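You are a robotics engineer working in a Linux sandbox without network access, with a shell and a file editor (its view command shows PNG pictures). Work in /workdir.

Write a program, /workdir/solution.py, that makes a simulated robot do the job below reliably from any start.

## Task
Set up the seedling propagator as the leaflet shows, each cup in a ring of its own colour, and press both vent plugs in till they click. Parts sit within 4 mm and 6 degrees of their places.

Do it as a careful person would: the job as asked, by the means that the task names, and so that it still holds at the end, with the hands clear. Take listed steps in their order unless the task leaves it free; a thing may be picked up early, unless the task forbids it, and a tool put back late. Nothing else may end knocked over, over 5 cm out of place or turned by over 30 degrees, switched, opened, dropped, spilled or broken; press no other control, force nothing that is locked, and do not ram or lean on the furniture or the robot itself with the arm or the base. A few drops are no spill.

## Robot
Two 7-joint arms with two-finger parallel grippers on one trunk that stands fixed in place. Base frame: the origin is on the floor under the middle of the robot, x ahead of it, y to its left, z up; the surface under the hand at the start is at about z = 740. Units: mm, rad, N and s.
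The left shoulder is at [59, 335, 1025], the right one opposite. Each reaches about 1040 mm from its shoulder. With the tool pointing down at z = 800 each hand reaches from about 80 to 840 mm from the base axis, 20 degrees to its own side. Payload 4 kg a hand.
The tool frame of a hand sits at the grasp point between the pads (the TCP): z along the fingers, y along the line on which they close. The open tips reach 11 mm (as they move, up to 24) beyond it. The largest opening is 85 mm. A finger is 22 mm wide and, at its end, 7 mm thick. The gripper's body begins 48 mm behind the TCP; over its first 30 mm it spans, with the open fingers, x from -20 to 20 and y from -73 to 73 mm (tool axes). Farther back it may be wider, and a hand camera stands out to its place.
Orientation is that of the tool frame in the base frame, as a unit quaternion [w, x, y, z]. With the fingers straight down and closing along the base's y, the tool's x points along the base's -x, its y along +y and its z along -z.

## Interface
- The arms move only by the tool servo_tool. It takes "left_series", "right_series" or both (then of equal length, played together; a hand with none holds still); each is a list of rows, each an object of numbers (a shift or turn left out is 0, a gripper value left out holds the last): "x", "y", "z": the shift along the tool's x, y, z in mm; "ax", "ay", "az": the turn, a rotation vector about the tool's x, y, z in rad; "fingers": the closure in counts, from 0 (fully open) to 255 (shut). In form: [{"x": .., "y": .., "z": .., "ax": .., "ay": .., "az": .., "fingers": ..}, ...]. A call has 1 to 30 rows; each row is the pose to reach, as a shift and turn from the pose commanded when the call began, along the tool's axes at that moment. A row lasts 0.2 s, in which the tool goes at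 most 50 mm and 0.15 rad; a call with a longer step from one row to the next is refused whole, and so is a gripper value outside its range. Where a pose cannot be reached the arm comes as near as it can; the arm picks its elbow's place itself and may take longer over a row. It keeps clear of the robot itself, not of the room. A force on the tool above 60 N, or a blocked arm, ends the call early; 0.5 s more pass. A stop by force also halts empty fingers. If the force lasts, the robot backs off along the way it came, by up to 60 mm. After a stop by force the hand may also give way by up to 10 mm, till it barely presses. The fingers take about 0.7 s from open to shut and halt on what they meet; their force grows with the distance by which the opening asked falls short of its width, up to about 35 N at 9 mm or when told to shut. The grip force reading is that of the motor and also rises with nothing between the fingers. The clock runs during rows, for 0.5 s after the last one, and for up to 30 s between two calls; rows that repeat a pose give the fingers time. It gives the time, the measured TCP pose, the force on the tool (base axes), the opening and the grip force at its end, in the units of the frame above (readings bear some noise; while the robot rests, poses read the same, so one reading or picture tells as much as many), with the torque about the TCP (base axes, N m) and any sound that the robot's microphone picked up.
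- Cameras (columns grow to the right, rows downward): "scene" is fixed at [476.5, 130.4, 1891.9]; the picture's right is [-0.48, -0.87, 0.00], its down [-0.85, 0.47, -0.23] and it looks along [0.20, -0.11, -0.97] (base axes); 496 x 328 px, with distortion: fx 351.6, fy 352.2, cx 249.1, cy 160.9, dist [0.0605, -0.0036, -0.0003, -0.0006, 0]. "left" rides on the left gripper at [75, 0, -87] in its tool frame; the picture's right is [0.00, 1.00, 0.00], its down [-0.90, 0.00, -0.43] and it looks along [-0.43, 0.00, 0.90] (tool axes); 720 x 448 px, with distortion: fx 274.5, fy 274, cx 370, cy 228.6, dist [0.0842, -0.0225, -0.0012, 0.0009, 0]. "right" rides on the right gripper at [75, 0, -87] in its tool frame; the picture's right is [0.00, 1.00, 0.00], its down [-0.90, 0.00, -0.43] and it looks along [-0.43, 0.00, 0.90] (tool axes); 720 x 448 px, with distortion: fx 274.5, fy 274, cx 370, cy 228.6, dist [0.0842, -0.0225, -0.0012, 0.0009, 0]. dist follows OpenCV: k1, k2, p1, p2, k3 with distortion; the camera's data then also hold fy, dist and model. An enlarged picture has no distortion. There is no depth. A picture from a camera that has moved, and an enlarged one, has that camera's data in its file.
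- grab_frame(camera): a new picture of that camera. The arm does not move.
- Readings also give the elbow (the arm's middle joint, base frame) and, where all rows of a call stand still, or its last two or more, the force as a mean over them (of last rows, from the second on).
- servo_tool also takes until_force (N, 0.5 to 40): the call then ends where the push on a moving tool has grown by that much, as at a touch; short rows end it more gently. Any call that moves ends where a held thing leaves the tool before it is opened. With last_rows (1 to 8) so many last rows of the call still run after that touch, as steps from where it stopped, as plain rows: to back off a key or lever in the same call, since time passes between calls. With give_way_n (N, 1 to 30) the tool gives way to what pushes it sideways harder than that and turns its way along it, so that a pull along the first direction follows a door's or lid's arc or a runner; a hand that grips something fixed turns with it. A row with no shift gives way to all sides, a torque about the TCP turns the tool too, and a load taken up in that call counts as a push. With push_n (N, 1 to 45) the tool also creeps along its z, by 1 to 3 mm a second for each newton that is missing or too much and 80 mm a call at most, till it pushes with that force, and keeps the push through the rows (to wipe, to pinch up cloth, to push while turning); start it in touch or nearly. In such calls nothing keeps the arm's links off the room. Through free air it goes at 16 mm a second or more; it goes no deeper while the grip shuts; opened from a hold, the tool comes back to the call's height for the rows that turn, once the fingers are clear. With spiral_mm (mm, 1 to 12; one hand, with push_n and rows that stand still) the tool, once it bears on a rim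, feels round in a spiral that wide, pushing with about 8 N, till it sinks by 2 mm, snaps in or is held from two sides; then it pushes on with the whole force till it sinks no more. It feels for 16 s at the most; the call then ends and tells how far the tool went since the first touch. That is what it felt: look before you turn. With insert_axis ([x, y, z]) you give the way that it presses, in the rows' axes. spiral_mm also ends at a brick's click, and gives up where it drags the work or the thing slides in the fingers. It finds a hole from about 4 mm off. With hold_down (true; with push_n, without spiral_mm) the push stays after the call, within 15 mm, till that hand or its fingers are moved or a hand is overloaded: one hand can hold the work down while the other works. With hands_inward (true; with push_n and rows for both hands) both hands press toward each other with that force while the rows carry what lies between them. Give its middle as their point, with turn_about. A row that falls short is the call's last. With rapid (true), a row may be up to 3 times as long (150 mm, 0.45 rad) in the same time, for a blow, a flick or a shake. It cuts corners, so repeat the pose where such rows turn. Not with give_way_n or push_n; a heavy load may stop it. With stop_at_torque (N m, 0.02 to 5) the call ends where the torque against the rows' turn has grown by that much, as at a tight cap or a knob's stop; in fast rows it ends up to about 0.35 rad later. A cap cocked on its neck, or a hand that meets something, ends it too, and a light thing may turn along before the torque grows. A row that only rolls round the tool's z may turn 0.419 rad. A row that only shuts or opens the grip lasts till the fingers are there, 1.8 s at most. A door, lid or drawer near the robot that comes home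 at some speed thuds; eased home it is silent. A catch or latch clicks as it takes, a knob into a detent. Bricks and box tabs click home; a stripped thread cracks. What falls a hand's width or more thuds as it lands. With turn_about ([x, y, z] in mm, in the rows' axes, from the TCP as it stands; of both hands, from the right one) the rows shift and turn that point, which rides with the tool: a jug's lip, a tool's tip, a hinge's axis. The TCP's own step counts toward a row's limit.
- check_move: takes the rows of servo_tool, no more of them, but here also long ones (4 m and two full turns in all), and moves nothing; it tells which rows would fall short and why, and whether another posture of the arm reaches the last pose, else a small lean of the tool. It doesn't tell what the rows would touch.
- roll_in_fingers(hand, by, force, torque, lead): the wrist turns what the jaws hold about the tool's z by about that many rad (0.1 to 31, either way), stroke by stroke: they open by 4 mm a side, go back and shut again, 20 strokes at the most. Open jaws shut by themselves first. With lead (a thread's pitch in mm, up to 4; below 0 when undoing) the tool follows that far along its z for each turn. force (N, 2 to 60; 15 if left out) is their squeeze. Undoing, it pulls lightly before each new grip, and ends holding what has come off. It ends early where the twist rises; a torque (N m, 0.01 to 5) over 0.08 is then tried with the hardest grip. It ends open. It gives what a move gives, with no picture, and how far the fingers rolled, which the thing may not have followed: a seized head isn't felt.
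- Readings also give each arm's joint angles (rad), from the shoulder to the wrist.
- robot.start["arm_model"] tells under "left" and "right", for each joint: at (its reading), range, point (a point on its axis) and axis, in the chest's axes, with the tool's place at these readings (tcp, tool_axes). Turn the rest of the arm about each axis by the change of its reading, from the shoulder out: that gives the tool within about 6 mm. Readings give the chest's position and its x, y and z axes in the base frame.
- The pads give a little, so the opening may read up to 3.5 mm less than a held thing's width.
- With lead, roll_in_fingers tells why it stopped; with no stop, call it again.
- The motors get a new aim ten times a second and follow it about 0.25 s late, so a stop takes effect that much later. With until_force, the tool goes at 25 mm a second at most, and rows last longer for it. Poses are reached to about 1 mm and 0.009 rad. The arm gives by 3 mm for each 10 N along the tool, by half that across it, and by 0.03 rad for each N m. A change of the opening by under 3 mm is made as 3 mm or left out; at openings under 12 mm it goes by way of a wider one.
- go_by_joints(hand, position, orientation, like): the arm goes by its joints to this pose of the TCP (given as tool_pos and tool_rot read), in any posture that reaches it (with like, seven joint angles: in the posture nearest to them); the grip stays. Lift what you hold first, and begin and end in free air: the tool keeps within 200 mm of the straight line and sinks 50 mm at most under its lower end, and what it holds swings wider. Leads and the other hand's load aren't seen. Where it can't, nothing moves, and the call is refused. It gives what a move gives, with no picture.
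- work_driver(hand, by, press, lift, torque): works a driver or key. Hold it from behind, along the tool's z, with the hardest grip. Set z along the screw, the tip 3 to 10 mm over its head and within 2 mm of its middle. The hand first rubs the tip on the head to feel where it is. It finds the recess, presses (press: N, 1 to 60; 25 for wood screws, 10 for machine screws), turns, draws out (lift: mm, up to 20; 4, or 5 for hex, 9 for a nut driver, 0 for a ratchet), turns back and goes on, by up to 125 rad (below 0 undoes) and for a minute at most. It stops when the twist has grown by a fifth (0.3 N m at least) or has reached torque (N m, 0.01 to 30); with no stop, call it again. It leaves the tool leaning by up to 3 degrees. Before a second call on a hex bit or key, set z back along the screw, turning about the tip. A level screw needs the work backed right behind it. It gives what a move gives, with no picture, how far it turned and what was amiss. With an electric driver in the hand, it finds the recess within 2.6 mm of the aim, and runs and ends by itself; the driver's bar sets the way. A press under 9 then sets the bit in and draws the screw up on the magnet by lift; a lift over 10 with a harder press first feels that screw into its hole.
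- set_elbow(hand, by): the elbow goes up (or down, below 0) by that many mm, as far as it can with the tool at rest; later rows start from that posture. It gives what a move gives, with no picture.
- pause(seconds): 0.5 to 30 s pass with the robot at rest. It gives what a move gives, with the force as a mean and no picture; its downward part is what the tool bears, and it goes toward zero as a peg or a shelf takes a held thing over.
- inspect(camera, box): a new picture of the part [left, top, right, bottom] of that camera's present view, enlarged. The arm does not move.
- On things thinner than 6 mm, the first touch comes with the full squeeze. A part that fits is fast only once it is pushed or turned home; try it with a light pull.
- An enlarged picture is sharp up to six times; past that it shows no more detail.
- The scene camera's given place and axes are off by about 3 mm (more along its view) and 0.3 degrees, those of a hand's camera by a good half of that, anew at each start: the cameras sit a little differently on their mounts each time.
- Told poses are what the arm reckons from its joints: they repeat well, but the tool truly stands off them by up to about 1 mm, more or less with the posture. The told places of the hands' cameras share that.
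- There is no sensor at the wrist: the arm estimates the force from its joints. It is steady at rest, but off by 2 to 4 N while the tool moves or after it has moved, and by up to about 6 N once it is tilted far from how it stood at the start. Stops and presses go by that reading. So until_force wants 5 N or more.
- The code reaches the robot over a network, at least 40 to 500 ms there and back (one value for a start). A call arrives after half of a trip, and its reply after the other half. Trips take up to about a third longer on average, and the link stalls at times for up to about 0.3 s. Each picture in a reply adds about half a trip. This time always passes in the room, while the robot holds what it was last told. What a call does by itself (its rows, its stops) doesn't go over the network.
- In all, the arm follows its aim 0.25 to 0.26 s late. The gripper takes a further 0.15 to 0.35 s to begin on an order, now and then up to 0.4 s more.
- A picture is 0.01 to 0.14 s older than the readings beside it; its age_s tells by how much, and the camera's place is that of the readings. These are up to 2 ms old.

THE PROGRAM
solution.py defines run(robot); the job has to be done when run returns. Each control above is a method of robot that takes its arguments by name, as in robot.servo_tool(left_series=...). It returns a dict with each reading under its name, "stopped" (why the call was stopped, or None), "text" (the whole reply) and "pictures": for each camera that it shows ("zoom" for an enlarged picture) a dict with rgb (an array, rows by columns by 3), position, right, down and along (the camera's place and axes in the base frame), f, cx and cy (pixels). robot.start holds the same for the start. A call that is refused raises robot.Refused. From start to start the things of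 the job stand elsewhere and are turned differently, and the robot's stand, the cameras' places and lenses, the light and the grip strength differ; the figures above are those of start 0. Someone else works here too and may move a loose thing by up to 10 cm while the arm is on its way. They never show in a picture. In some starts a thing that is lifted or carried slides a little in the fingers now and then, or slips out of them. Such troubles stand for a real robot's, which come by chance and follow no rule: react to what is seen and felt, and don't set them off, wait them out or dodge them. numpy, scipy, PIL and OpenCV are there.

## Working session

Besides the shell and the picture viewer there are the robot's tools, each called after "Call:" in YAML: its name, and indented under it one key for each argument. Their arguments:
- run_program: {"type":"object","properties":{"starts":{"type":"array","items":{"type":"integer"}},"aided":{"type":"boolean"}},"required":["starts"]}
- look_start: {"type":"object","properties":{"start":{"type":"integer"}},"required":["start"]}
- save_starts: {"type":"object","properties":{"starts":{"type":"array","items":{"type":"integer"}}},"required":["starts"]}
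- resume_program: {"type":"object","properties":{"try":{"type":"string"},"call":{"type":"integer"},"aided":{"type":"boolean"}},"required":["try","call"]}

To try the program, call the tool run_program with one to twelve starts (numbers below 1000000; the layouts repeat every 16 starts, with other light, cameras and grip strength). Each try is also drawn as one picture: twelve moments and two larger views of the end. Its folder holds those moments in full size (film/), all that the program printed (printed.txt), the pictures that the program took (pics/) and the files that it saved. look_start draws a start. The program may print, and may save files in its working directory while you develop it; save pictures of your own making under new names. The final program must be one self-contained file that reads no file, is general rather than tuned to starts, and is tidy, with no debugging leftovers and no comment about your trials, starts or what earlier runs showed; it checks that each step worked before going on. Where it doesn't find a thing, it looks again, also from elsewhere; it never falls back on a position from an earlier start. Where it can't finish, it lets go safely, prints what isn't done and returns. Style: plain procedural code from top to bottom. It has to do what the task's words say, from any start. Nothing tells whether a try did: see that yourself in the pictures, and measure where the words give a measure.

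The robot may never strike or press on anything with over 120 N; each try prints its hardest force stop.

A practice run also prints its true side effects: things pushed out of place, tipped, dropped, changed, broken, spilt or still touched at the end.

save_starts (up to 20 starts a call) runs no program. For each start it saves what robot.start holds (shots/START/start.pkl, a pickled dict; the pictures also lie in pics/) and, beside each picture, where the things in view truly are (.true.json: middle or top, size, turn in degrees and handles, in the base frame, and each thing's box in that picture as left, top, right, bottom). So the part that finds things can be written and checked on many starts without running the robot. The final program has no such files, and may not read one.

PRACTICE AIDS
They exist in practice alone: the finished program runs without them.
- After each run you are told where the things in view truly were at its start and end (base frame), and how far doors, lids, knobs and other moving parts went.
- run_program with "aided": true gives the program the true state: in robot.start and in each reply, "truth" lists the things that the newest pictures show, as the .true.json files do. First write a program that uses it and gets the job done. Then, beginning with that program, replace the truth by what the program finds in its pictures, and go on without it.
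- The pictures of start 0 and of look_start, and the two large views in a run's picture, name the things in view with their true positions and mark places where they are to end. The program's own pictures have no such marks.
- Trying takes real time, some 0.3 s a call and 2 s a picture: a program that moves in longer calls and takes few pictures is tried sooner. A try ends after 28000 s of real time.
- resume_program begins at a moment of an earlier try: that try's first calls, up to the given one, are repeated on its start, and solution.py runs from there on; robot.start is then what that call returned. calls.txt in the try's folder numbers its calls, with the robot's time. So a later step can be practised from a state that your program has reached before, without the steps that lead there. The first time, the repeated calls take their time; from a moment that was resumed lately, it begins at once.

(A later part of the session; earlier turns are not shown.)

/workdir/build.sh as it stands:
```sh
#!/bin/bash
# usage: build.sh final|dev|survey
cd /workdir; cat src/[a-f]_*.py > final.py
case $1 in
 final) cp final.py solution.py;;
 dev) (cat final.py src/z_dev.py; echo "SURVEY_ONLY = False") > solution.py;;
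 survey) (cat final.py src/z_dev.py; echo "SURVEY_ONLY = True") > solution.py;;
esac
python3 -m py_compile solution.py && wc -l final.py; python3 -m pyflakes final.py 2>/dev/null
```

```bash
cd /workdir; cat src/f_job.py
```

```text
# ---------------------------------------------------------------- the job

# Bringing a part in: how far above and short of its place it is looked at, from how high the hand feels its way down,
# how far over its seat it is let go, how much too high it is on a rim, and how far aside its seat is sought then.
LANDINGS = {
    'leg': dict(rise=50, back=52, feel=12, end=-1, rim=3.2, seek=1.8),
    'deck': dict(rise=30, back=60, feel=18, end=-1, rim=6.5, seek=2.5),
    'cup': dict(rise=95, back=55, feel=40, end=-0.5, rim=9.0, seek=4.0),
    'dome': dict(rise=90, back=0, feel=18, end=-1, rim=7.0, seek=2.2),
    'plug': dict(rise=30, back=40, feel=12, end=3, rim=6.0, seek=2.0),
}
HOLES = {'leg': 'socket', 'plug': 'vent'}
SEEK = [(0, 0), (-1, 0), (1, 0), (0, 1), (0, -1), (-1, 1), (1, -1), (-1, -1), (1, 1)]


def viewpoint(hand, station, kind):
    """From where a hand sees what it grips at a station."""
    view = shifted(station, 110, 30) if kind in ROUND else shifted(station, 125, 70)
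    return shifted(view, back=max(np.linalg.norm(arm(hand, view)) - REACH, 0))


def holds(hand, grip):
    return max(grip['width'] - 3.6, grip['shut'] + 1.3) < opening(hand) < grip['width'] + 4


def pick(thing, plan):
    """Finds a part where it was seen, and grips it."""
    hand, grip, kind = plan['hand'], plan['grip'], thing['kind']
    travel(hand, viewpoint(hand, plan['take'], kind))
    pic = look(hand)
    pose = locate(pic, kind, thing['pose'], 15)
    if pose is None or not shows([pic], kind, pose) or own_colour([pic], kind, pose) != thing['colour']:
        raise Mishap('the %s is not where it was' % kind)
    stray = not S['wary'] and stray_in(pic, pose)
    if stray:
        S['wary'] = True
        raise Mishap('a %s has been moved' % stray)
    turn = 0 if kind in ROUND else pose[2] - thing['pose'][2]
    take = grip_station(pose, plan['take'][3] + turn, plan['take'][4], grip)
    thing['pose'] = pose
    move(hand, shifted(take, 100), shifted(take, SHAPES[kind][-1][5] - grip['low'] + 8), width=grip['wide'])
    if feel_down(hand, take, 10, 8) > 3:
        raise Mishap('something is in the way at the ' + kind)
    pic = look(hand)
    match, seen = fit(pic, kind, pose)
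    if match < CLEAR_MATCH or apart(seen, pose) > 4:
        raise Mishap('the %s is not between the fingers' % kind)
    fingers(hand, grip['shut'])
    if not holds(hand, grip):
        raise Mishap('the %s was not gripped' % kind)
    p, R = tool(hand)
    S['load'] = dict(thing=thing, hand=hand, grip=grip, origin=stance(hand), middle=R.T @ (place(pose) - p),
                     yaw=pose[2] - stance(hand)[3], outline=(place(pose, underside(kind)) - p) @ R)
    move(hand, shifted(stance(hand), 25), step=13)


def load_pose():
    load = S['load']
    p, R = tool(load['hand'])
    x, y, z = p + R @ load['middle']
    return np.array([x, y, stance(load['hand'])[3] + load['yaw'], z - TABLE])


def check_load():
    load = S['load']
    if not holds(load['hand'], load['grip']):
        raise Mishap('the %s has slipped out' % load['thing']['kind'])


def measure_load(pic):
    """Measures how the part really sits in the fingers."""
    load = S['load']
    match, pose = fit(pic, load['thing']['kind'], load_pose(), 7.0)
    if match < CLEAR_MATCH:
        raise Mishap('the %s sits badly in the fingers' % load['thing']['kind'])
    p, R = tool(load['hand'])
    load.update(middle=R.T @ (place(pose) - p), yaw=pose[2] - stance(load['hand'])[3])


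def load_station(goal, like):
    """The station, turned much like another, at which the part in the hand has a given pose."""
    load = S['load']
    station = like.copy()
    if load['thing']['kind'] not in ROUND:
        station[3] += wrap(goal[2] - load['yaw'] - like[3], 180)
    station[:3] = place(goal) - axes(station) @ load['middle']
    return station


def hover(hand, station, kind):
    """Carries the part to near a station, where the camera sees both it and its place."""
    landing, points, solid = LANDINGS[kind], hand_outline(hand), blocks(S['load']['thing'])
    for rise in range(landing['rise'], 130, 8):
        near = shifted(station, rise, landing['back'])
        if clearance(sweep(near, shifted(station, rise), 20) + [near], points, solid) > 9:
            break
    travel(hand, near)
    check_load()


def find_carrier(pic, kind):
    """The exact pose of what a kind of part is set on."""
    carrier = the(STEPS[kind][0])
    pose = locate(pic, carrier['kind'], carrier['pose'], 110)
    if pose is None:
        raise Mishap('the %s is not where it was' % carrier['kind'])
    pose[2] = carrier['pose'][2] + wrap(pose[2] - carrier['pose'][2], 180)
    set_base(pose)
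    return pose


def sight_base(plan, kind):
    """Measures the base and checks what is in it while the hand is still empty: a big part will hide it."""
    hand = plan['hand']
    travel(hand, shifted(plan['put'], TABLE + 145 - plan['put'][2], 2 * plan['put'][4] - 15))
    pic = look(hand)
    pose = find_carrier(pic, kind)
    if missing([pic]):
        raise Mishap('a fitted part is gone')
    return pose


def aim(hand, kind, slot, like, sighted):
    """Brings the part in the hand near its slot and measures both; gives the station that seats it."""
    for _ in range(3):
        expected = slot_pose(kind, slot)
        hover(hand, load_station(expected, like), kind)
        pic = look(hand)
        measure_load(pic)
        carrier = find_carrier(pic, kind)
        goal = slot_pose(kind, slot, carrier)
        if apart(goal, expected) < 8:
            if sighted is not None and apart(sighted, goal) < 8:
                goal = slot_pose(kind, slot, sighted)
            if kind in HOLES:
                goal[:2] = fit(pic, HOLES[kind], np.r_[goal[:3], carrier[3]], 4.5)[1][:2]
            return load_station(goal, like)
    raise Mishap('the place for the %s does not keep still' % kind)


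def touch_down(hand, station, landing):
    """Sets the part down at a station from a little above; gives how much too high it stays."""
    lift = station[2] + landing['feel'] - stance(hand)[2]
    if lift > 3:
        move(hand, shifted(stance(hand), lift), step=10)
    settle(hand, shifted(station, landing['feel']))
    check_load()
    return feel_down(hand, shifted(station, landing['end']), 4, 5)


def lower(hand, station, kind):
    """Lowers the part onto its seat; where it lands too high, tries all round for the deepest spot."""
    landing = LANDINGS[kind]
    move(hand, shifted(station, stance(hand)[2] - station[2]))
    if feel_down(hand, shifted(station, landing['feel']), 10, 8) > 8:
        raise Mishap('something is in the way of the ' + kind)
    spots, heights = [station + np.r_[aside, 0, 0, 0] * landing['seek'] for aside in SEEK], []
    for spot in spots:
        heights.append(touch_down(hand, spot, landing))
        if heights[-1] < landing['rim'] or np.ptp(heights) > 4:
            break
    if heights[-1] > min(heights) + 1:
        touch_down(hand, spots[np.argmin(heights)], landing)


def let_go():
    load = S['load']
    load['thing']['pose'], S['load'] = load_pose(), None
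    fingers(load['hand'], load['grip']['width'] + 8)
    move(load['hand'], shifted(stance(load['hand']), 70), step=20)


def seated(hand, station, kind, slot):
    """Looks at a part that has been let go; gives the picture and the part's pose."""
    travel(hand, viewpoint(hand, station, kind))
    pic = look(hand)
    goal = slot_pose(kind, slot, find_carrier(pic, kind))
    pose = locate(pic, kind, goal, 12)
    if pose is None or not shows([pic], kind, pose) or apart(pose, goal) > 4.5:
        raise Mishap('the %s does not sit in its place' % kind)
    return pic, pose


def press(hand, like, pose):
    """Presses a plug with the shut fingertips, harder and harder till it clicks."""
    top = grip_station(pose, *like[3:], dict(width=0, low=19, behind=0))
    move(hand, shifted(top, 70), shifted(top, 30), width=0)
    move(hand, shifted(top, 6))
    feel_down(hand, shifted(top, -8), 3, 5)
    # A push straight down would shove the base away from the shoulder, as the arm gives.
    line = arm(hand, top) * (1, 1, 0)
    way = up(-1) - 0.33 * line / np.linalg.norm(line)
    way = tool(hand)[1].T @ way / np.linalg.norm(way)
    for force in (20, 27, 33, 39, 45):
        if 'snap' not in S['heard']:
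            servo(hand, [dict(z=0.0)] * 10, push_n=force, insert_axis=way.tolist())
    servo(hand, [dict(zip('xyz', (-back * way).tolist())) for back in (10, 20, 32, 45, 55, 55)])


def install(kind):
    """Moves a part to its slot, or to a spot on its way there, and checks it."""
    thing, slot = next_part(kind)
    goal = slot_pose(kind, slot)
    plan = plan_for(thing, goal)
    hand = plan['hand']
    make_room(hand)
    if plan['goal'] is not goal:
        pick(thing, plan)
        station = load_station(plan['goal'], plan['put'])
        travel(hand, shifted(station, 25))
        check_load()
        feel_down(hand, shifted(station, -1), 5, 5)
        let_go()
        return
    sighted = None if kind in ROUND else sight_base(plan, kind)
    pick(thing, plan)
    station = aim(hand, kind, slot, plan['put'], sighted)
    S['heard'] = ''
    lower(hand, station, kind)
    let_go()
    pic, pose = seated(hand, station, kind, slot)
    if kind == 'deck':
        S['rings'] = [colour_at([pic], pose, 25.3, 6, uv) for uv in RINGS]
    if kind == 'plug':
        for _ in range(2):
            if 'snap' not in S['heard']:
                press(hand, station, pose)
                pic, pose = seated(hand, station, kind, slot)
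        if 'snap' not in S['heard']:
            raise Mishap('the plug did not click')
    thing.update(slot=slot, pose=slot_pose(kind, slot))
    S['wary'] = False


def withdraw():
    """After a mishap: puts back what is held, lets go and lifts the hands clear."""
    load = S['load']
    if load and holds(load['hand'], load['grip']):
        try:
            travel(load['hand'], shifted(load['origin'], 40))
        except (Mishap, S['robot'].Refused) as why:
            print('Setting the part down where it is:', why)
        feel_down(load['hand'], shifted(stance(load['hand']), load['origin'][2] - stance(load['hand'])[2]), 10, 5)
        let_go()
    S['load'] = None
    for hand in SIDE:
        if stance(hand)[2] < TABLE + 240:
            fingers(hand, min(opening(hand) + 8, 85))
            move(hand, shifted(stance(hand), min(TABLE + 240 - stance(hand)[2], 110)), step=20)


def run(robot):
    S.update(robot=robot, now=robot.start, things=[], tint={}, load=None, heard='', wary=False)
    surveys, failures, known = 0, 0, False
    for hand in SIDE:
        unfold(hand)
    for _ in range(50):
        try:
            if not known:
                surveys += 1
                withdraw()
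                survey(surveys - 1)
                known = True
            kind = next((kind for kind in STEPS if open_slots(kind)), None)
            if kind is None or failures > 5:
                break
            install(kind)
            failures = 0
        except (Mishap, robot.Refused) as why:
            print('Looking again, as', why)
            failures, known = failures + 1, False
            if failures > 7:
                break
    try:
        withdraw()
        for hand in SIDE:
            park(hand)
    except (Mishap, robot.Refused) as why:
        print('The hands were not parked, as', why)
    undone = ['%d %s(s) not fitted' % (len(places) - sum(thing['slot'] is not None for thing in things(kind)), kind)
              for kind, (_, places, _) in STEPS.items() if sum(thing['slot'] is not None for thing in things(kind)) < len(places)]
    print('Not done: ' + ', '.join(undone) if undone else 'The propagator is set up.')
```

```bash
cd /workdir; ./build.sh final; cat src/st.py src/vt.py src/t9.py src/x_drop.py; ls runs | tail -30 | tr '\n' ' '
```

```text
1011 final.py
import re,sys,glob,collections,numpy as np
np.set_printoptions(precision=1,suppress=True,linewidth=200)
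D=collections.defaultdict(list); diff=collections.defaultdict(list)
for f in sorted(g for a in sys.argv[1:] for g in glob.glob('/workdir/runs/%s*/log.txt'%a)):
    pics=[]; cur=None
    for l in open(f):
        m=re.match(r'  #\d+ pic (\d+) (\S+)',l)
        if m: cur=dict(tag=m[2].split('/')[0],fits={},i=m[1]); 
        if m and pics and cur['tag']=='pick' and pics[-1]['tag']=='pick' and int(pics[-1]['i'])==int(m[1])-1: cur['tag']='at'
        if m: pics.append(cur)
        m=re.match(r'    fit (\w+) ([\d.]+) \[(.*?)\] ?(?:err \[(.*?)\])?',l)
        if m and (m[1] not in cur['fits'] or float(m[2])>cur['fits'][m[1]][0]): cur['fits'][m[1]]=(float(m[2]),np.array(m[4].split(),float) if m[4] else None)
    sight=None
    for p in pics:
        ks=list(p['fits'])
        for k in ks: D[p['tag'],'+'.join(ks),k].append((p['fits'][k][0],f.split('/')[-2][4:].replace('start','')+'#'+p['i']))
        e={k:v[1] for k,v in p['fits'].items() if v[1] is not None}
        if p['tag']=='sight_base': sight=e.get('base')
        if p['tag']=='aim' and len(e)>1:
            for k in ks[1:]: 
                if k in e and ks[0] in e: diff[ks[0],k].append((e[ks[0]]-e[k])[:3])
            if ks[0] in('deck','dome') and sight is not None: diff[ks[0],'sighted'].append((e[ks[0]]-sight)[:3])
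for k in sorted(D):
    v=sorted(D[k]); print(k,len(v),'min %.2f (%s) 2nd %.2f med %.2f'%(*v[0],v[min(1,len(v)-1)][0],v[len(v)//2][0]))
for k,v in diff.items():
    v=np.array(v); print(k,len(v),'mean',v.mean(0),'sd',v.std(0),'max',np.abs(v).max(0))
import sys; sys.path.insert(0,'/workdir')
import numpy as np, cv2, time, glob
from dump import load, montage
np.set_printoptions(precision=1,suppress=True,linewidth=220)
exec(''.join(open(f).read() for f in sorted(glob.glob('/workdir/src/[a-f]_*.py'))))
RUNS=['008_start0','010_start2','010_start3','010_start6','010_start13']
def prep(run):
    L=load('/workdir/runs/'+run)
    tint={h:table_tint([d for d in L if d['hand']==h and 'survey' in d['tag']][:3]) for h in SIDE}
    for d in L: d['tint']=tint[d['hand']]
    return L
def dev(d):
    return develop(dict(d),d['p'],d['R'],d['width'],d['tint'])
def tp(t): return np.array([t['centre'][0],t['centre'][1],t['yaw'],t['foot_top_z'][0]-TABLE])
def truths(ds,kind):
    out={}
    for d in ds:
        for t in d['truth'] or []:
            if t['name'].endswith(kind): out[tuple(t['centre'])]=t
    return list(out.values())
exec(open('/workdir/src/vt.py').read())
import pickle,re,os
if not os.path.exists('/workdir/worlds.pkl'):
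    W={}
    for run in RUNS+[os.path.basename(r) for r in glob.glob('runs/013_*')]:
        k=int(run.split('start')[1])%16
        if run.startswith('013'):
            line=[l for l in open('runs/'+run+'/log.txt') if l.startswith('STOCK')][0][6:]; th=[]
            for part in line.split(';'):
                nm=part.split('[')[0].split(); th.append(dict(kind=nm[-1],colour=nm[0] if len(nm)>1 else None,slot=None,pose=np.array(part.split('[')[1].split(']')[0].split(),float)))
            W[k]=th
        else:
            S.update(things=[]); take_stock([dev(d) for d in prep(run)[:6]]); W[k]=S['things']
    pickle.dump(W,open('/workdir/worlds.pkl','wb'))
    pics=[dev(d) for d in prep('013_start26')]
    for h in (pics[:3],pics[3:]): print([(round(s,2),p[:2]) for s,p in find(h,'plug',most=2)])
W=pickle.load(open('/workdir/worlds.pkl','rb'))
for k in (map(int,sys.argv[1:]) if len(sys.argv)>1 else sorted(W)):
    S.update(things=W[k],rings=['white','red','yellow','white','yellow','red']); out=[]; t0=time.time()
    for _ in range(20):
        kind=next((kind for kind in STEPS if open_slots(kind)),None)
        if kind is None: break
        slot=open_slots(kind)[0]; th=part_for(kind,slot); goal=slot_pose(kind,slot)
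        try: p=plan_for(th,goal)
        except Mishap as e: out.append(kind+' FAIL'); th.update(slot=slot,pose=goal); continue
        txt='%s%d:%.0f'%(p['hand'][0],p['take'][4],p['effort'])
        if kind in ROUND: txt+='/%.0f/%.0f'%tuple(gaps(p[e][:3]+tool_points(w)@axes(p[e]).T,np.array([b for b in blocks(th) if b[5]>0 or b[6]>800])).min() for e,w in(('take',p['grip']['wide']),('put',p['grip']['width']+8)) ) if kind!='plug' else ''
        if kind not in ROUND: txt=kind+' '+txt
        if p['goal'] is goal: th.update(slot=slot)
        else: txt+='%s->%s'%(th['pose'][:3].astype(int).tolist(),p['goal'][:3].astype(int).tolist())
        th['pose']=p['goal']; out.append(txt)
    print(k,' '.join(out),'%.0fs'%(time.time()-t0),flush=True)

def _run(robot):
    S.update(robot=robot, now=robot.start, things=[], tint={}, load=None, heard='', wary=True)
    for hand in SIDE: unfold(hand)
    survey(0)
    S['rings'] = 'white red yellow white yellow red'.split()
    todo = things('leg')[:3] + things('cup')[:5] + things('plug')
    for thing in todo:
        try:
            kind = thing['kind']; goal = slot_pose(kind, 0); goal[3] = max(goal[3], 9)
            plan = plans(kind, thing['pose'], goal, GRIPS[kind], blocks(thing))[0]; hand = plan['hand']; _D['kind'] = kind
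            make_room(hand); pick(thing, plan)
            a = stance(hand); d = (goal[:2] - a[:2]); d = d / np.linalg.norm(d)
            top = shifted(a, 80); move(hand, top)
            p, R = tool(hand); S['load'] = None
            rows = [dict(zip('xyz', (R.T @ np.r_[d * s, 0]).tolist()), fingers=0) for s in (2, 15, 35, 55, 75, 75)]
            servo(hand, rows); move(hand, shifted(stance(hand), 40))
            S['now'] = robot.pause(seconds=3)
            S['things'] = [t for t in S['things'] if t is not thing]
        except (Mishap, robot.Refused, IndexError) as why:
            print('skip', why); S['load'] = None; withdraw()
    global take_stock
    seen = {}
    def take_stock(pics):
        for d in _LOG[-6:]:
            for t in d['truth']: seen[t['name'], tuple(t['centre'])] = t
    survey(0); seen.clear(); survey(1)
    odd = [t for t in seen.values() if t['tilt'] > 5 and t['name'] != 'leaflet']
    print([(t['name'][:1] + t['name'][-3:], [int(v) for v in t['centre']], t['tilt']) for t in odd])
    for t in odd:
        if t['centre'][2] < 700: continue
        pose = np.r_[t['centre'][:2], 0, 0]
        hand = 'left' if pose[1] > 0 else 'right'
        for az, tilt in ((0, 45), (-50 * SIDE[hand], 30), (-60 * SIDE[hand], -20)):
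            st = shifted(grip_station(pose, az, tilt, dict(width=45, low=12, behind=0)), 115, 30)
            if np.linalg.norm(arm(hand, st)) > REACH: continue
            try:
                make_room(hand); travel(hand, st); _D['kind'] = 'close %d %d' % tuple(t['centre'][:2]); look(hand)
            except (Mishap, robot.Refused) as why: print('noview', why)
014_start29 015_start32 015_start33 015_start34 015_start35 015_start36 015_start37 015_start39 015_start45 016_start38 016_start40 016_start41 016_start42 016_start43 016_start44 016_start45 016_start46 016_start47 016_start48 016_start49 016_start50 017_start47 018_start47 019_start48 020_start51 020_start52 020_start53 020_start55 020_start57 020_start58 
```

Call:
run_program:
  starts: [60,61]

```text
start 60: the program ran to its end; ended at 574 s after 325 calls; force stops 0; side effects: none; picture: runs/021_start60/film.png
truly, at the start (base frame, mm): deck leg middle [531.0, -295.0, 762.0], turned 166.0 degrees; deck leg middle [547.0, 242.0, 762.0], turned 11.0 degrees; deck leg middle [599.0, 127.0, 762.0], turned 166.0 degrees; deck leg middle [624.0, 308.0, 762.0], turned 117.0 degrees; cup deck middle [813.0, -420.0, 756.0], turned -90.0 degrees; red seedling cup middle [615.0, -364.0, 782.0], turned -13.0 degrees; white seedling cup middle [544.0, -585.0, 782.0], turned -84.0 degrees; yellow seedling cup middle [677.0, -562.0, 782.0], turned -57.0 degrees; yellow seedling cup middle [627.0, -469.0, 782.0], turned 6.0 degrees; white seedling cup middle [627.0, -279.0, 782.0], turned -143.0 degrees; red seedling cup middle [533.0, -367.0, 782.0], turned 147.0 degrees; clear dome middle [805.0, 226.0, 805.0], turned -95.0 degrees; vent plug middle [563.0, -208.0, 749.0], turned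 114.0 degrees; vent plug middle [610.0, 31.0, 749.0], turned 82.0 degrees; propagator base middle [773.0, -145.0, 755.0], turned -90.0 degrees
truly, at the end (base frame, mm): deck leg middle [711.0, -244.0, 766.0], turned -171.0 degrees; deck leg middle [835.0, -45.0, 766.0], turned -17.0 degrees; deck leg middle [836.0, -243.0, 766.0], turned 113.0 degrees; deck leg middle [710.0, -46.0, 766.0], turned 121.0 degrees; cup deck middle [773.0, -144.0, 794.0], turned -90.0 degrees; red seedling cup middle [815.0, -78.0, 791.0], turned -43.0 degrees; white seedling cup middle [732.0, -144.0, 791.0], turned -43.0 degrees; yellow seedling cup middle [814.0, -210.0, 791.0], turned 40.0 degrees; yellow seedling cup middle [730.0, -78.0, 791.0], turned -22.0 degrees; white seedling cup middle [815.0, -143.0, 791.0], turned -123.0 degrees; red seedling cup middle [731.0, -210.0, 791.0], turned -160.0 degrees; clear dome middle [772.0, -143.0, 823.0], turned -90.0 degrees; vent plug middle [772.0, -68.0, 874.0], turned 72.0 degrees; propagator base middle [773.0, -144.0, 755.0], turned -90.0 degrees
Looking again, as the left hand did not get through: stopped in row 3 (left hand): the held thing left the tool; the commanded pose is now the measured one
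The propagator is set up.

start 61: the program ran to its end; ended at 725 s after 321 calls; force stops 0; side effects: none; picture: runs/021_start61/film.png
truly, at the start (base frame, mm): deck leg middle [581.0, -5.0, 762.0], turned -151.0 degrees; deck leg middle [659.0, 292.0, 762.0], turned 83.0 degrees; deck leg middle [651.0, 478.0, 762.0], turned -79.0 degrees; deck leg middle [742.0, 295.0, 762.0], turned 111.0 degrees; cup deck middle [881.0, -226.0, 756.0], turned -85.0 degrees; red seedling cup middle [665.0, -116.0, 782.0], turned -83.0 degrees; white seedling cup middle [627.0, 98.0, 782.0], turned -27.0 degrees; yellow seedling cup middle [722.0, -439.0, 782.0], turned -180.0 degrees; yellow seedling cup middle [661.0, -206.0, 782.0], turned 21.0 degrees; white seedling cup middle [601.0, -299.0, 782.0], turned -27.0 degrees; red seedling cup middle [718.0, -304.0, 782.0], turned -144.0 degrees; clear dome middle [1026.0, 402.0, 805.0], turned -174.0 degrees; vent plug middle [587.0, -231.0, 749.0], turned 126.0 degrees; vent plug middle [594.0, 208.0, 749.0], turned 35.0 degrees
truly, at the end (base frame, mm): deck leg middle [760.0, -43.0, 766.0], turned 170.0 degrees; deck leg middle [886.0, -42.0, 766.0], turned 64.0 degrees; deck leg middle [758.0, 155.0, 766.0], turned -92.0 degrees; deck leg middle [884.0, 156.0, 766.0], turned 104.0 degrees; cup deck middle [822.0, 57.0, 794.0], turned -89.0 degrees; red seedling cup middle [864.0, 124.0, 791.0], turned -95.0 degrees; white seedling cup middle [864.0, 58.0, 791.0], turned -13.0 degrees; yellow seedling cup middle [864.0, -8.0, 791.0], turned -139.0 degrees; yellow seedling cup middle [780.0, 123.0, 791.0], turned 12.0 degrees; white seedling cup middle [780.0, 58.0, 791.0], turned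 -4.0 degrees; red seedling cup middle [781.0, -9.0, 791.0], turned -104.0 degrees; clear dome middle [823.0, 59.0, 823.0], turned -89.0 degrees; vent plug middle [824.0, -16.0, 874.0], turned 141.0 degrees; vent plug middle [822.0, 134.0, 874.0], turned 37.0 degrees
Looking again, as a cup has been moved
The propagator is set up.
```

```bash
cd /workdir; ls runs/021_start60; cat runs/021_start60/printed.txt | cut -c1-300; grep -n "left the tool" runs/021_start60/calls.txt | cut -c1-300 | head
```

```text
calls.txt
film
film.png
pics
printed.txt
solution.py
Looking again, as the left hand did not get through: stopped in row 3 (left hand): the held thing left the tool; the commanded pose is now the measured one
The propagator is set up.
```

View /workdir/runs/021_start60/film.png

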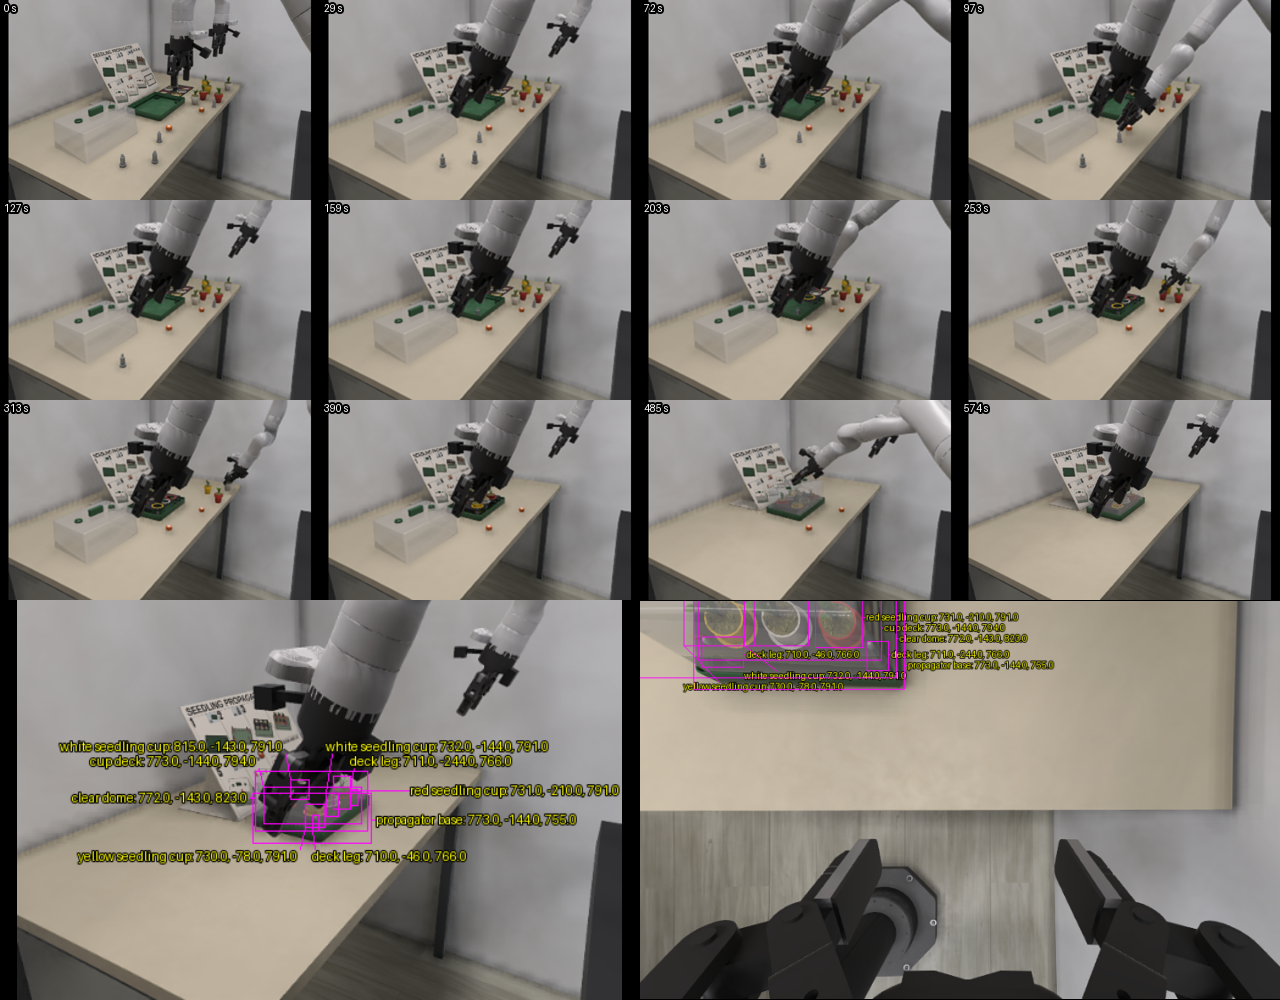

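```bash
cd /workdir; ls runs/021_start60/pics | tail -6; tail -30 runs/021_start60/calls.txt | cut -c1-200; cat dump.py; ls runs/021_start60/film
```

```text
347_right.json
347_right.png
357_right.json
357_right.png
367_right.json
367_right.png
296 531.5 s set_elbow
297 534.2 s servo_tool
298 534.3 s grab_frame
299 536.0 s servo_tool
300 537.4 s servo_tool
301 537.5 s grab_frame
302 539.2 s servo_tool
303 540.4 s servo_tool
304 543.2 s servo_tool
305 543.3 s grab_frame
306 544.9 s servo_tool
307 546.1 s servo_tool
308 547.1 s servo_tool
309 548.1 s servo_tool
310 549.1 s servo_tool
311 550.2 s servo_tool
312 551.2 s servo_tool
313 552.8 s servo_tool
314 554.4 s servo_tool
315 554.4 s grab_frame
316 556.4 s servo_tool
317 557.4 s servo_tool
318 559.1 s servo_tool
319 561.7 s servo_tool
320 564.2 s servo_tool
321 567.3 s servo_tool
322 569.1 s servo_tool
323 570.9 s servo_tool
324 570.9 s grab_frame
325 574.3 s servo_tool
import pickle,sys,cv2,numpy as np
def load(run):
    L=pickle.load(open(run+'/log.pkl','rb'))
    for d in L: d['rgb']=cv2.imdecode(np.frombuffer(d.pop('png'),np.uint8),1)
    return L
def montage(ims,labels,cols,out,scale=1.0):
    ims=[cv2.resize(i,None,fx=scale,fy=scale,interpolation=cv2.INTER_AREA) if scale!=1 else i for i in ims]
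    H=max(i.shape[0] for i in ims); W=max(i.shape[1] for i in ims)
    rows=(len(ims)+cols-1)//cols
    m=np.zeros((rows*H,cols*W,3),np.uint8)
    for k,i in enumerate(ims):
        r,c=divmod(k,cols); m[r*H:r*H+i.shape[0],c*W:c*W+i.shape[1]]=i[...,::-1]
        cv2.putText(m,labels[k],(c*W+3,r*H+14),0,0.5,(255,0,255),1)
    cv2.imwrite(out,m)
if __name__=='__main__':
    import glob
    L=load(glob.glob('runs/'+sys.argv[1]+'*')[0])
    if len(sys.argv)==2: print([(i,d['tag']) for i,d in enumerate(L)])
    else:
        idx=[]
        for a in sys.argv[2:]:
            if ':' in a: x,y=a.split(':'); idx+=list(range(len(L)))[int(x or 0):int(y) if y else None]
            else: idx.append(int(a))
        n=len(idx); cols=2 if n<=4 else 3 if n<=12 else 4
        montage([L[i]['rgb'] for i in idx],['%d %s'%(i,L[i]['tag']) for i in idx],cols,'pics/m0.png',{2:1,3:0.7,4:0.5}[cols])
00_0s.png
01_29s.png
02_72s.png
03_97s.png
04_127s.png
05_159s.png
06_203s.png
07_253s.png
08_313s.png
09_390s.png
10_485s.png
11_574s.png
```

View /workdir/runs/021_start60/pics/367_right.png

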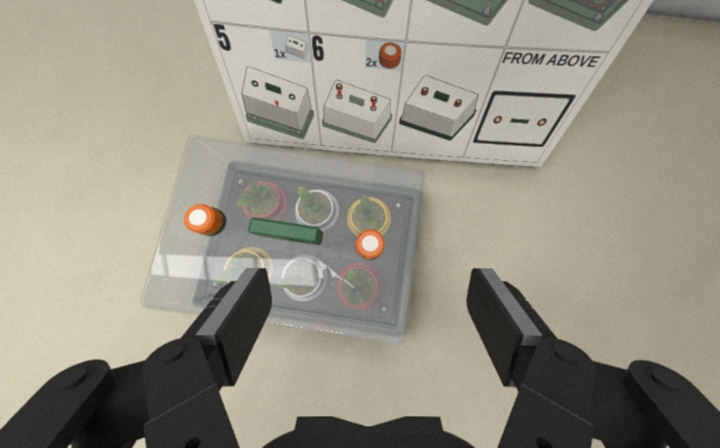

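```bash
cd /workdir; for r in runs/01[456]*; do echo "== $r $(grep -a 'PLAN dome' $r/log.txt | tail -1 | sed 's/.*effort//' | cut -c1-70)"; grep -a "FELT.*dome" $r/log.txt | cut -c1-120 | head -5; done
```

```text
== runs/014_start22  2.1 right [30.4 40. ] [ 0.5 40. ] 60 0.0s
    FELT5 short 1.1 miss [-0.1 -0.4] dome true off [-24. 332.] yaw 31 z 0 tilt 0
    FELT10 short -0.7 miss [-0.5  0.2] dome true off [0. 0.] yaw 1 z 35 tilt 0
    FELT4 short 1.1 miss [ 0.7 -0.1] dome true off [1. 0.] yaw 0 z 18 tilt 0
== runs/014_start29  1.6 left [ 0.3 40. ] [ 0. 40.] 60 0.0s
    FELT5 short 0.0 miss [0.4 0.3] dome true off [-138.  342.] yaw 0 z 0 tilt 0
    FELT10 short -0.2 miss [-0.3  0. ] dome true off [0. 1.] yaw 0 z 36 tilt 0
    FELT4 short 0.4 miss [0.9 0.4] dome true off [1. 1.] yaw 0 z 18 tilt 0
== runs/015_start32  1.7 left [-6. 40.] [-0.8 40. ] 60 0.0s
    FELT10 short 0.2 miss [ 0.3 -0.5] dome true off [ 1. -1.] yaw 0 z 35 tilt 1
    FELT4 short 0.7 miss [-0.9  0.1] dome true off [0. 0.] yaw 0 z 18 tilt 0
== runs/015_start33  2.0 left [-9. 40.] [-0.1 40. ] 60 0.0s
    FELT10 short 0.1 miss [0.1 0.3] dome true off [0. 0.] yaw 0 z 36 tilt 0
    FELT4 short 0.8 miss [-0.6 -0.4] dome true off [ 0. -1.] yaw 0 z 18 tilt 0
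== runs/015_start34  1.6 left [ 0. 35.] [ 0.1 35. ] 60 0.0s
    FELT10 short -0.1 miss [-0.3  0.3] dome true off [0. 0.] yaw 0 z 32 tilt 1
    FELT4 short 3.0 miss [-0.1 -0.7] dome true off [ 1. -1.] yaw 0 z 18 tilt 0
== runs/015_start35  1.6 left [ 3. 35.] [ 0.5 35. ] 60 0.0s
    FELT10 short -0.5 miss [0.4 0.2] dome true off [1. 0.] yaw 0 z 35 tilt 0
    FELT4 short 0.9 miss [ 0.5 -0.4] dome true off [ 1. -1.] yaw 0 z 18 tilt 0
== runs/015_start36  5.4 left [21. 50.] [-1.7 50. ] 60 0.0s
    FELT10 short 0.8 miss [0.  0.7] dome true off [0. 1.] yaw 0 z 36 tilt 0
    FELT4 short 0.8 miss [ 0.  -0.4] dome true off [1. 0.] yaw -1 z 18 tilt 0
== runs/015_start37  1.8 left [ 0.1 40. ] [ 0.1 40. ] 60 0.0s
    FELT5 short 1.3 miss [ 0.9 -0.2] dome true off [-111.  390.] yaw 0 z 0 tilt 0
    FELT10 short -0.4 miss [-0.5 -0.1] dome true off [0. 0.] yaw 0 z 34 tilt 1
    FELT4 short 1.5 miss [-0.3 -0.5] dome true off [0. 0.] yaw 0 z 18 tilt 0
== runs/015_start39  3.1 right [45. 50.] [ 0. 50.] 60 0.0s
    FELT5 short 0.6 miss [0.2 0.7] dome true off [-82. 370.] yaw 46 z 0 tilt 0
    FELT10 short -0.3 miss [ 0.1 -0.4] dome true off [1. 0.] yaw 0 z 35 tilt 0
    FELT4 short 11.9 miss [0.4 0.3] dome true off [2. 1.] yaw 0 z 28 tilt 1
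    FELT4 short 1.4 miss [ 0.6 -0.1] dome true off [0. 1.] yaw 1 z 18 tilt 0
== runs/015_start45 
== runs/016_start38 
== runs/016_start40 
== runs/016_start41  2.3 left [-15.  40.] [-0.1 40. ] 60 0.0s
    FELT10 short -0.5 miss [0.1 0.1] dome true off [1. 0.] yaw 0 z 35 tilt 0
    FELT4 short 1.4 miss [1.  0.2] dome true off [2. 0.] yaw 0 z 18 tilt 0
== runs/016_start42 
== runs/016_start43  3.6 left [-24.  45.] [ 0. 45.] 60 0.0s
    FELT10 short 0.0 miss [-0.5 -0.2] dome true off [-1.  3.] yaw 0 z 35 tilt 0
    FELT4 short 12.4 miss [-0.2 -0.4] dome true off [-1.  3.] yaw 1 z 29 tilt 0
    FELT4 short 13.2 miss [ 0.2 -0. ] dome true off [-3.  3.] yaw 0 z 30 tilt 0
    FELT4 short 13.1 miss [0.3 0.4] dome true off [2. 4.] yaw 1 z 30 tilt 0
    FELT4 short 12.1 miss [ 0.5 -0.5] dome true off [0. 5.] yaw 1 z 28 tilt 0
== runs/016_start44  4.7 left [-6. 55.] [ 0.3 55. ] 60 0.0s
    FELT10 short -0.9 miss [-0.4  0.3] dome true off [1. 0.] yaw 1 z 35 tilt 0
    FELT4 short 12.2 miss [0.8 0. ] dome true off [3. 0.] yaw 1 z 28 tilt 1
    FELT4 short 1.1 miss [ 0.4 -0.5] dome true off [ 0. -1.] yaw 0 z 18 tilt 0
== runs/016_start45  1.7 left [-0.7 40. ] [-0.4 40. ] 60 0.0s
    FELT5 short 1.6 miss [-0.1  0.3] dome true off [-140.  341.] yaw -1 z 0 tilt 0
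    FELT10 short -0.3 miss [ 0.3 -0.6] dome true off [2. 0.] yaw 0 z 34 tilt 0
    FELT4 short 1.8 miss [ 0.2 -0.8] dome true off [ 2. -1.] yaw 0 z 18 tilt 0
== runs/016_start46  2.5 right [45.4 45. ] [ 0.3 45. ] 60 0.0s
    FELT5 short 1.5 miss [ 0.2 -0.6] dome true off [-21. 306.] yaw 45 z 0 tilt 0
    FELT10 short 0.1 miss [0.  0.5] dome true off [-1.  0.] yaw 0 z 35 tilt 0
    FELT4 short 1.4 miss [ 0.1 -0.3] dome true off [-1. -1.] yaw 0 z 18 tilt 0
== runs/016_start47  1.8 left [ 0. 40.] [-0.2 40. ] 60 0.0s
    FELT10 short 0.5 miss [ 0.6 -0.4] dome true off [2. 0.] yaw 0 z 36 tilt 0
    FELT4 short 12.3 miss [-0.7 -0.1] dome true off [1. 1.] yaw 0 z 28 tilt 1
    FELT4 short 0.6 miss [-0.1 -0.5] dome true off [-1.  1.] yaw 0 z 18 tilt 0
== runs/016_start48  1.8 left [-6. 40.] [ 0. 40.] 60 0.0s
    FELT10 short -0.5 miss [ 0.1 -0.6] dome true off [2. 0.] yaw 0 z 35 tilt 0
    FELT4 short 11.7 miss [ 0.4 -0.2] dome true off [2. 0.] yaw 0 z 27 tilt 1
    FELT4 short 1.4 miss [-0.1  0.6] dome true off [-1.  1.] yaw 0 z 18 tilt 0
== runs/016_start49  1.8 left [-6. 40.] [-0.1 40. ] 60 0.0s
    FELT10 short -0.6 miss [0.2 0.5] dome true off [1. 1.] yaw 0 z 35 tilt 0
    FELT4 short 1.2 miss [-0.3 -0.6] dome true off [0. 0.] yaw 0 z 18 tilt 0
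== runs/016_start50  1.4 left [ 0. 35.] [ 0.2 35. ] 60 0.0s
    FELT10 short 0.5 miss [-0.1 -0.4] dome true off [1. 0.] yaw 1 z 36 tilt 0
    FELT4 short 0.8 miss [-0.1  0.3] dome true off [0. 1.] yaw 1 z 18 tilt 0
```

```bash
cd /workdir; f=runs/016_start47/log.txt; n=$(grep -an "PLAN dome" $f | tail -1 | cut -d: -f1); sed -n "$n,+48p" $f | cut -c1-200; python3 src/st.py 014 015 016 | tail -8
```

```text
PLAN dome [817.5 305.  -90.    0. ] -> [774.3 -42.8 -90.2  18. ] effort 1.8 left [ 0. 40.] [-0.2 40. ] 60 0.0s
  #213 466 make_room/park/travel/move r [480.8, -370.6, 1000.3] F[2.1, 0.2, 1.6] w85.1 el[82, -349, 1445] q[-0.049, 0.588, 0.164]  
  #214 471 sight_base/travel/move l [705.3, -41.4, 886.5] F[0.8, 0.4, 1.2] w85.1 el[308, 130, 1298] q[0.852, 0.572, -1.335]  
  #215 pic 51 sight_base/look
    fit base 0.67 [774.9 -42.6 -90.    0. ] err [0.9 1.4 0.  0. ] tilt 0
    fit base 0.67 [774.9 -42.6 -90.    0. ] err [0.9 1.4 0.  0. ] tilt 0
  #216 476 pick/travel/move l [742.0, 305.6, 995.7] F[-1.0, 0.8, 0.2] w85.1 el[276, 375, 1383] q[0.599, 0.405, -0.539]  
  #217 pic 52 pick/look
    fit dome 0.71 [817.9 306.1 -89.8   0. ] err [0.9 1.1 0.2 0. ] tilt 0
    fit dome 0.71 [817.9 306.1 -89.8   0. ] err [0.9 1.1 0.2 0. ] tilt 0
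  #218 480 pick/move l [811.5, 305.5, 899.7] F[-0.1, 0.2, 1.9] w80.5 el[361, 360, 1317] q[0.642, 0.304, -0.572]  
  #219 482 pick/feel_down/feel_down/move l [812.3, 306.3, 870.1] F[-1.3, 1.1, 0.8] w80.5 el[373, 352, 1304] q[0.653, 0.234, -0.604]  
    FELT10 short -0.1 miss [0.3 0.2] 
  #220 pic 53 pick/look
    fit dome 0.65 [817.1 305.8 -89.7   0. ] err [0.1 0.8 0.3 0. ] tilt 0
  #221 485 pick/fingers l [812.1, 306.3, 870.1] F[-0.4, 2.2, 0.1] w60.1 el[372, 354, 1305] q[0.649, 0.23, -0.599]  
  #222 487 pick/move l [811.3, 305.8, 895.5] F[-3.4, 1.0, -2.3] w60.1 el[363, 364, 1315] q[0.66, 0.295, -0.585]  
  #223 492 aim/hover/travel/move l [770.2, -42.1, 977.7] F[0.0, -0.3, 0.1] w60.1 el[343, 161, 1287] q[0.749, 0.857, -1.0]  
  #224 pic 54 aim/look
    fit dome 0.62 [775.4 -41.3 -89.7 107.7] err [-0.6  0.7  0.3  0.7] tilt 1
    fit base 0.52 [774.7 -42.4 -89.8   0. ] err [0.7 1.6 0.2 0. ] tilt 0
    fit base 0.35 [ 708.2 -124.1  -88.7    0. ] err [-65.8 -80.1   1.3   0. ] tilt 0
  #225 494 lower/move l [769.8, -43.8, 977.6] F[0.5, 0.0, -0.4] w60.1 el[343, 161, 1287] q[0.749, 0.859, -1.0]  
  #226 498 lower/feel_down/feel_down/move l [770.8, -43.8, 906.6] F[0.1, 0.1, 0.2] w60.1 el[352, 147, 1264] q[0.784, 0.719, -1.098]  
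    FELT10 short 0.5 miss [ 0.6 -0.4] dome true off [2. 0.] yaw 0 z 36 tilt 0
  #227 500 lower/touch_down/settle/move l [770.4, -42.7, 905.8] F[0.8, 0.3, -0.7] w60.1 el[352, 148, 1264] q[0.785, 0.714, -1.101]  
  #228 501 lower/touch_down/settle/move l [770.3, -42.9, 905.0] F[0.7, 0.9, -1.1] w60.1 el[353, 146, 1264] q[0.785, 0.714, -1.101]  
  #229 503 lower/touch_down/feel_down/feel_down/move l [769.5, -43.5, 899.4] F[0.6, 0.3, 1.0] w60.1 el[352, 142, 1264] q[0.799, 0.696, -1.129] stopped in row 4 (left hand): the force on the tool chang
    FELT4 short 12.3 miss [-0.7 -0.1] dome true off [1. 1.] yaw 0 z 28 tilt 1
  #230 504 lower/touch_down/move l [769.6, -43.5, 906.3] F[0.5, -0.2, 0.0] w60.1 el[351, 148, 1268] q[0.784, 0.696, -1.114]  
  #231 506 lower/touch_down/settle/move l [767.9, -43.5, 905.6] F[-0.3, -0.6, -0.7] w60.1 el[350, 146, 1266] q[0.785, 0.714, -1.107]  
  #232 508 lower/touch_down/feel_down/feel_down/move l [767.9, -43.9, 887.7] F[-1.4, 0.2, 2.6] w60.1 el[353, 140, 1259] q[0.796, 0.688, -1.134] stopped in row 5 (left hand): the force on the tool chan
    FELT4 short 0.6 miss [-0.1 -0.5] dome true off [-1.  1.] yaw 0 z 18 tilt 0
  #233 510 let_go/fingers l [768.1, -43.7, 889.5] F[-1.6, 0.8, 1.9] w68.3 el[352, 141, 1261] q[0.796, 0.675, -1.141]  
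  #234 512 let_go/move l [768.0, -43.8, 959.2] F[-0.6, 0.5, 1.1] w68.3 el[342, 154, 1283] q[0.735, 0.81, -1.026]  
  #235 514 seated/travel/move l [700.1, -41.9, 1012.5] F[-0.9, 0.6, 0.7] w85.1 el[287, 171, 1341] q[0.731, 0.829, -1.091]  
  #236 pic 55 seated/look
    fit base 0.48 [774.9 -43.7 -89.7   0. ] err [0.9 1.3 0.3 0. ] tilt 0
    fit base 0.39 [774.9 -53.1 -89.8   0. ] err [ 0.9 -8.1  0.2  0. ] tilt 0
    fit dome 0.58 [773.6 -43.  -90.1  18. ] err [ 0.6  1.  -0.1  0. ] tilt 0
    fit dome 0.58 [773.5 -43.  -90.1  18. ] err [ 0.5  1.  -0.1  0. ] tilt 0
PLAN plug [540. 255.   0.   0.] -> [774.5  31.3 -89.7 125. ] effort 1.9 left [-8.4 35. ] [-21.4  35. ] 26 0.1s
  #237 520 pick/travel/move l [503.6, 260.4, 883.4] F[-1.5, -0.2, 1.3] w85.1 el[193, 286, 1420] q[0.447, -0.182, -0.466]  
  #238 pic 56 pick/look
    fit plug 0.66 [539.5 255.6   0.    0. ] err [0.5 0.6 0.  0. ] tilt 0
    fit plug 0.66 [539.5 255.6   0.    0. ] err [0.5 0.6 0.  0. ] tilt 0
  #239 522 pick/move l [532.0, 256.4, 793.8] F[-1.0, 2.9, 1.2] w45.2 el[305, 235, 1353] q[0.339, -0.518, -0.403]  
  #240 524 pick/feel_down/feel_down/move l [531.5, 257.2, 772.6] F[-0.3, 2.5, 1.1] w45.2 el[325, 222, 1334] q[0.335, -0.572, -0.415]  
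    FELT10 short 0.1 miss [-0.3  0.5] 
('deck', 'base') 21 mean [ 0.9 -0.2  0.1] sd [2.  1.7 0.3] max [5.  4.  0.8]
('deck', 'sighted') 21 mean [-0.1  0.1 -0.1] sd [0.7 0.7 0.3] max [1.4 2.  1. ]
('cup', 'deck') 124 mean [-0.  -0.1 -0.2] sd [0.6 0.6 0.3] max [1.4 2.4 0.8]
('dome', 'base') 18 mean [-0.8 -0.3 -0.1] sd [1.  0.8 0.3] max [3.  2.8 0.8]
('dome', 'sighted') 18 mean [-0.7 -0.2 -0.1] sd [0.6 0.7 0.3] max [1.7 1.9 0.9]
('plug', 'dome') 36 mean [-0.1 -0.1 -0. ] sd [0.5 0.5 0.3] max [1.  1.2 0.7]
('plug', 'vent') 36 mean [-0.2 -0.1  0. ] sd [0.7 0.5 0. ] max [2.  1.3 0. ]
('leg', 'socket') 47 mean [-0.5 -0.1  0. ] sd [0.9 0.5 0. ] max [2.2 1.3 0. ]
```

```bash
cd /workdir; cat src/kick.py; python3 src/kick.py 014 015 016 017 018 019 2>&1 | cut -c1-220 | head -40; f=runs/016_start48/log.txt; n=$(grep -an "PLAN plug" $f | tail -1 | cut -d: -f1); grep -a "press" $f | cut -c1-250 | head -30
```

```text
import pickle,glob,sys,numpy as np
for f in sorted(g for a in sys.argv[1:] for g in glob.glob('/workdir/runs/%s*/log.pkl'%a)):
    L=pickle.load(open(f,'rb')); last={}; out=[]; pb=None
    for i,d in enumerate(L):
        ev=[]
        cups=[t for t in d['truth'] if 'cup' in t['name'] and 'deck' not in t['name'] and 788<t['centre'][2]<812]
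        dk=[t for t in d['truth'] if t['name']=='cup deck' and abs(t['centre'][2]-794)<2]
        if not dk: continue
        b=np.r_[dk[0]['centre'][:2],dk[0]['yaw']]
        for t in cups:
            key=(t['name'][:1],t['centre'][0]>b[0])
            if key in last:
                dy=(t['yaw']-last[key]+180)%360-180
                if abs(dy)>5: ev.append('%s%d:%d'%(key[0],key[1],dy))
            last[key]=t['yaw']
        mv=b-pb if pb is not None else np.zeros(3); pb=b
        if ev or np.abs(mv).max()>1.5: out.append('%d %s %s deck%s'%(i,d['tag'].replace('/look',''),' '.join(ev),mv.astype(int)))
    print(f.split('/')[-2],' | '.join(out))
014_start22 67 seated plug  deck[-3 -1  0]
014_start29 
015_start32 
015_start33 
015_start34 
015_start35 
015_start36 
015_start37 
015_start39 
015_start45 
016_start38 
016_start40 
016_start41 
016_start42 
016_start43 
016_start44 
016_start45 
016_start46 
016_start47 55 seated dome r0:-159 w0:-24 y1:-37 y0:-142 w1:55 r1:48 deck[-1 -1  0]
016_start48 67 seated plug r1:-35 w1:-15 y1:-47 y0:-17 w0:-20 r1:143 deck[ 3 -3  3] | 68 pick plug r1:-143 r1:143 deck[0 0 0] | 69 pick plug r1:-143 r1:143 deck[0 0 0] | 70 aim plug r1:-143 r1:143 deck[0 0 0] | 71 seated
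016_start49 
016_start50 
  #278 514 press/move l [768.8, 31.5, 940.4] F[0.9, 1.2, 0.2] w0.0 el[336, 206, 1317] q[-0.051, 0.56, 0.005]  
  #279 515 press/move l [767.3, 30.7, 915.5] F[-0.3, 1.7, -1.3] w0.0 el[342, 203, 1309] q[-0.052, 0.501, 0.003]  
  #280 516 press/feel_down/feel_down/move l [768.6, 31.3, 910.2] F[1.0, -1.2, 1.1] w0.0 el[346, 206, 1307] q[-0.058, 0.48, 0.012] stopped in row 5 (left hand): the force on the tool changed by as much as was asked; the commanded pose now li 
  #281 519 press l [766.9, 32.8, 908.7] F[-0.2, 2.4, 20.8] w0.0 el[342, 208, 1312] q[-0.058, 0.394, 0.014]  
  #282 522 press l [766.7, 32.5, 908.0] F[1.6, 0.6, 27.7] w0.0 el[342, 207, 1312] q[-0.058, 0.365, 0.014]  [('heard', 'snap')]
  #283 523 press l [773.8, 28.8, 928.0] F[0.9, 0.9, -0.4] w0.0 el[343, 206, 1309] q[-0.054, 0.538, 0.007]  
  #303 553 press/move r [775.4, -123.8, 939.5] F[1.8, -0.2, 1.2] w0.0 el[347, -287, 1330] q[0.347, 0.522, -0.271]  
  #304 554 press/move r [775.4, -123.7, 916.8] F[0.2, 0.9, 0.0] w0.0 el[353, -286, 1323] q[0.36, 0.442, -0.279]  
  #305 556 press/feel_down/feel_down/move r [775.5, -123.7, 910.3] F[0.7, 0.1, 2.1] w0.0 el[356, -282, 1320] q[0.356, 0.45, -0.29] stopped in row 5 (right hand): the force on the tool changed by as much as was asked; the commanded pose now l 
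  #306 558 press r [774.6, -123.8, 909.7] F[3.8, -1.0, 19.9] w0.0 el[351, -279, 1324] q[0.367, 0.377, -0.311]  
  #307 561 press r [774.1, -123.9, 909.4] F[2.9, -0.7, 27.7] w0.0 el[349, -279, 1325] q[0.368, 0.347, -0.318]  
  #308 564 press r [773.8, -124.2, 909.9] F[1.0, -0.4, 3.4] w0.0 el[347, -278, 1326] q[0.368, 0.321, -0.323] stopped in row 10 (right hand): the arm was blocked; the commanded pose is now the measured one [('stops so far', 1)]
  #309 567 press r [773.1, -124.4, 909.5] F[0.4, -0.3, 4.2] w0.0 el[340, -268, 1332] q[0.374, 0.19, -0.356] stopped in row 10 (right hand): the arm was blocked; the commanded pose is now the measured one [('stops so far', 2)]
  #310 570 press r [771.7, -124.9, 907.8] F[-0.5, -0.1, 3.3] w0.0 el[336, -257, 1334] q[0.365, 0.049, -0.379] stopped in row 10 (right hand): the arm was blocked; the commanded pose is now the measured one [('heard', 'snap'), ('stops so far', 3)]
  #311 572 press r [780.5, -122.4, 961.0] F[-0.6, 0.8, 0.9] w0.0 el[321, -276, 1349] q[0.36, 0.206, -0.337]  [('stops so far', 3)]
```

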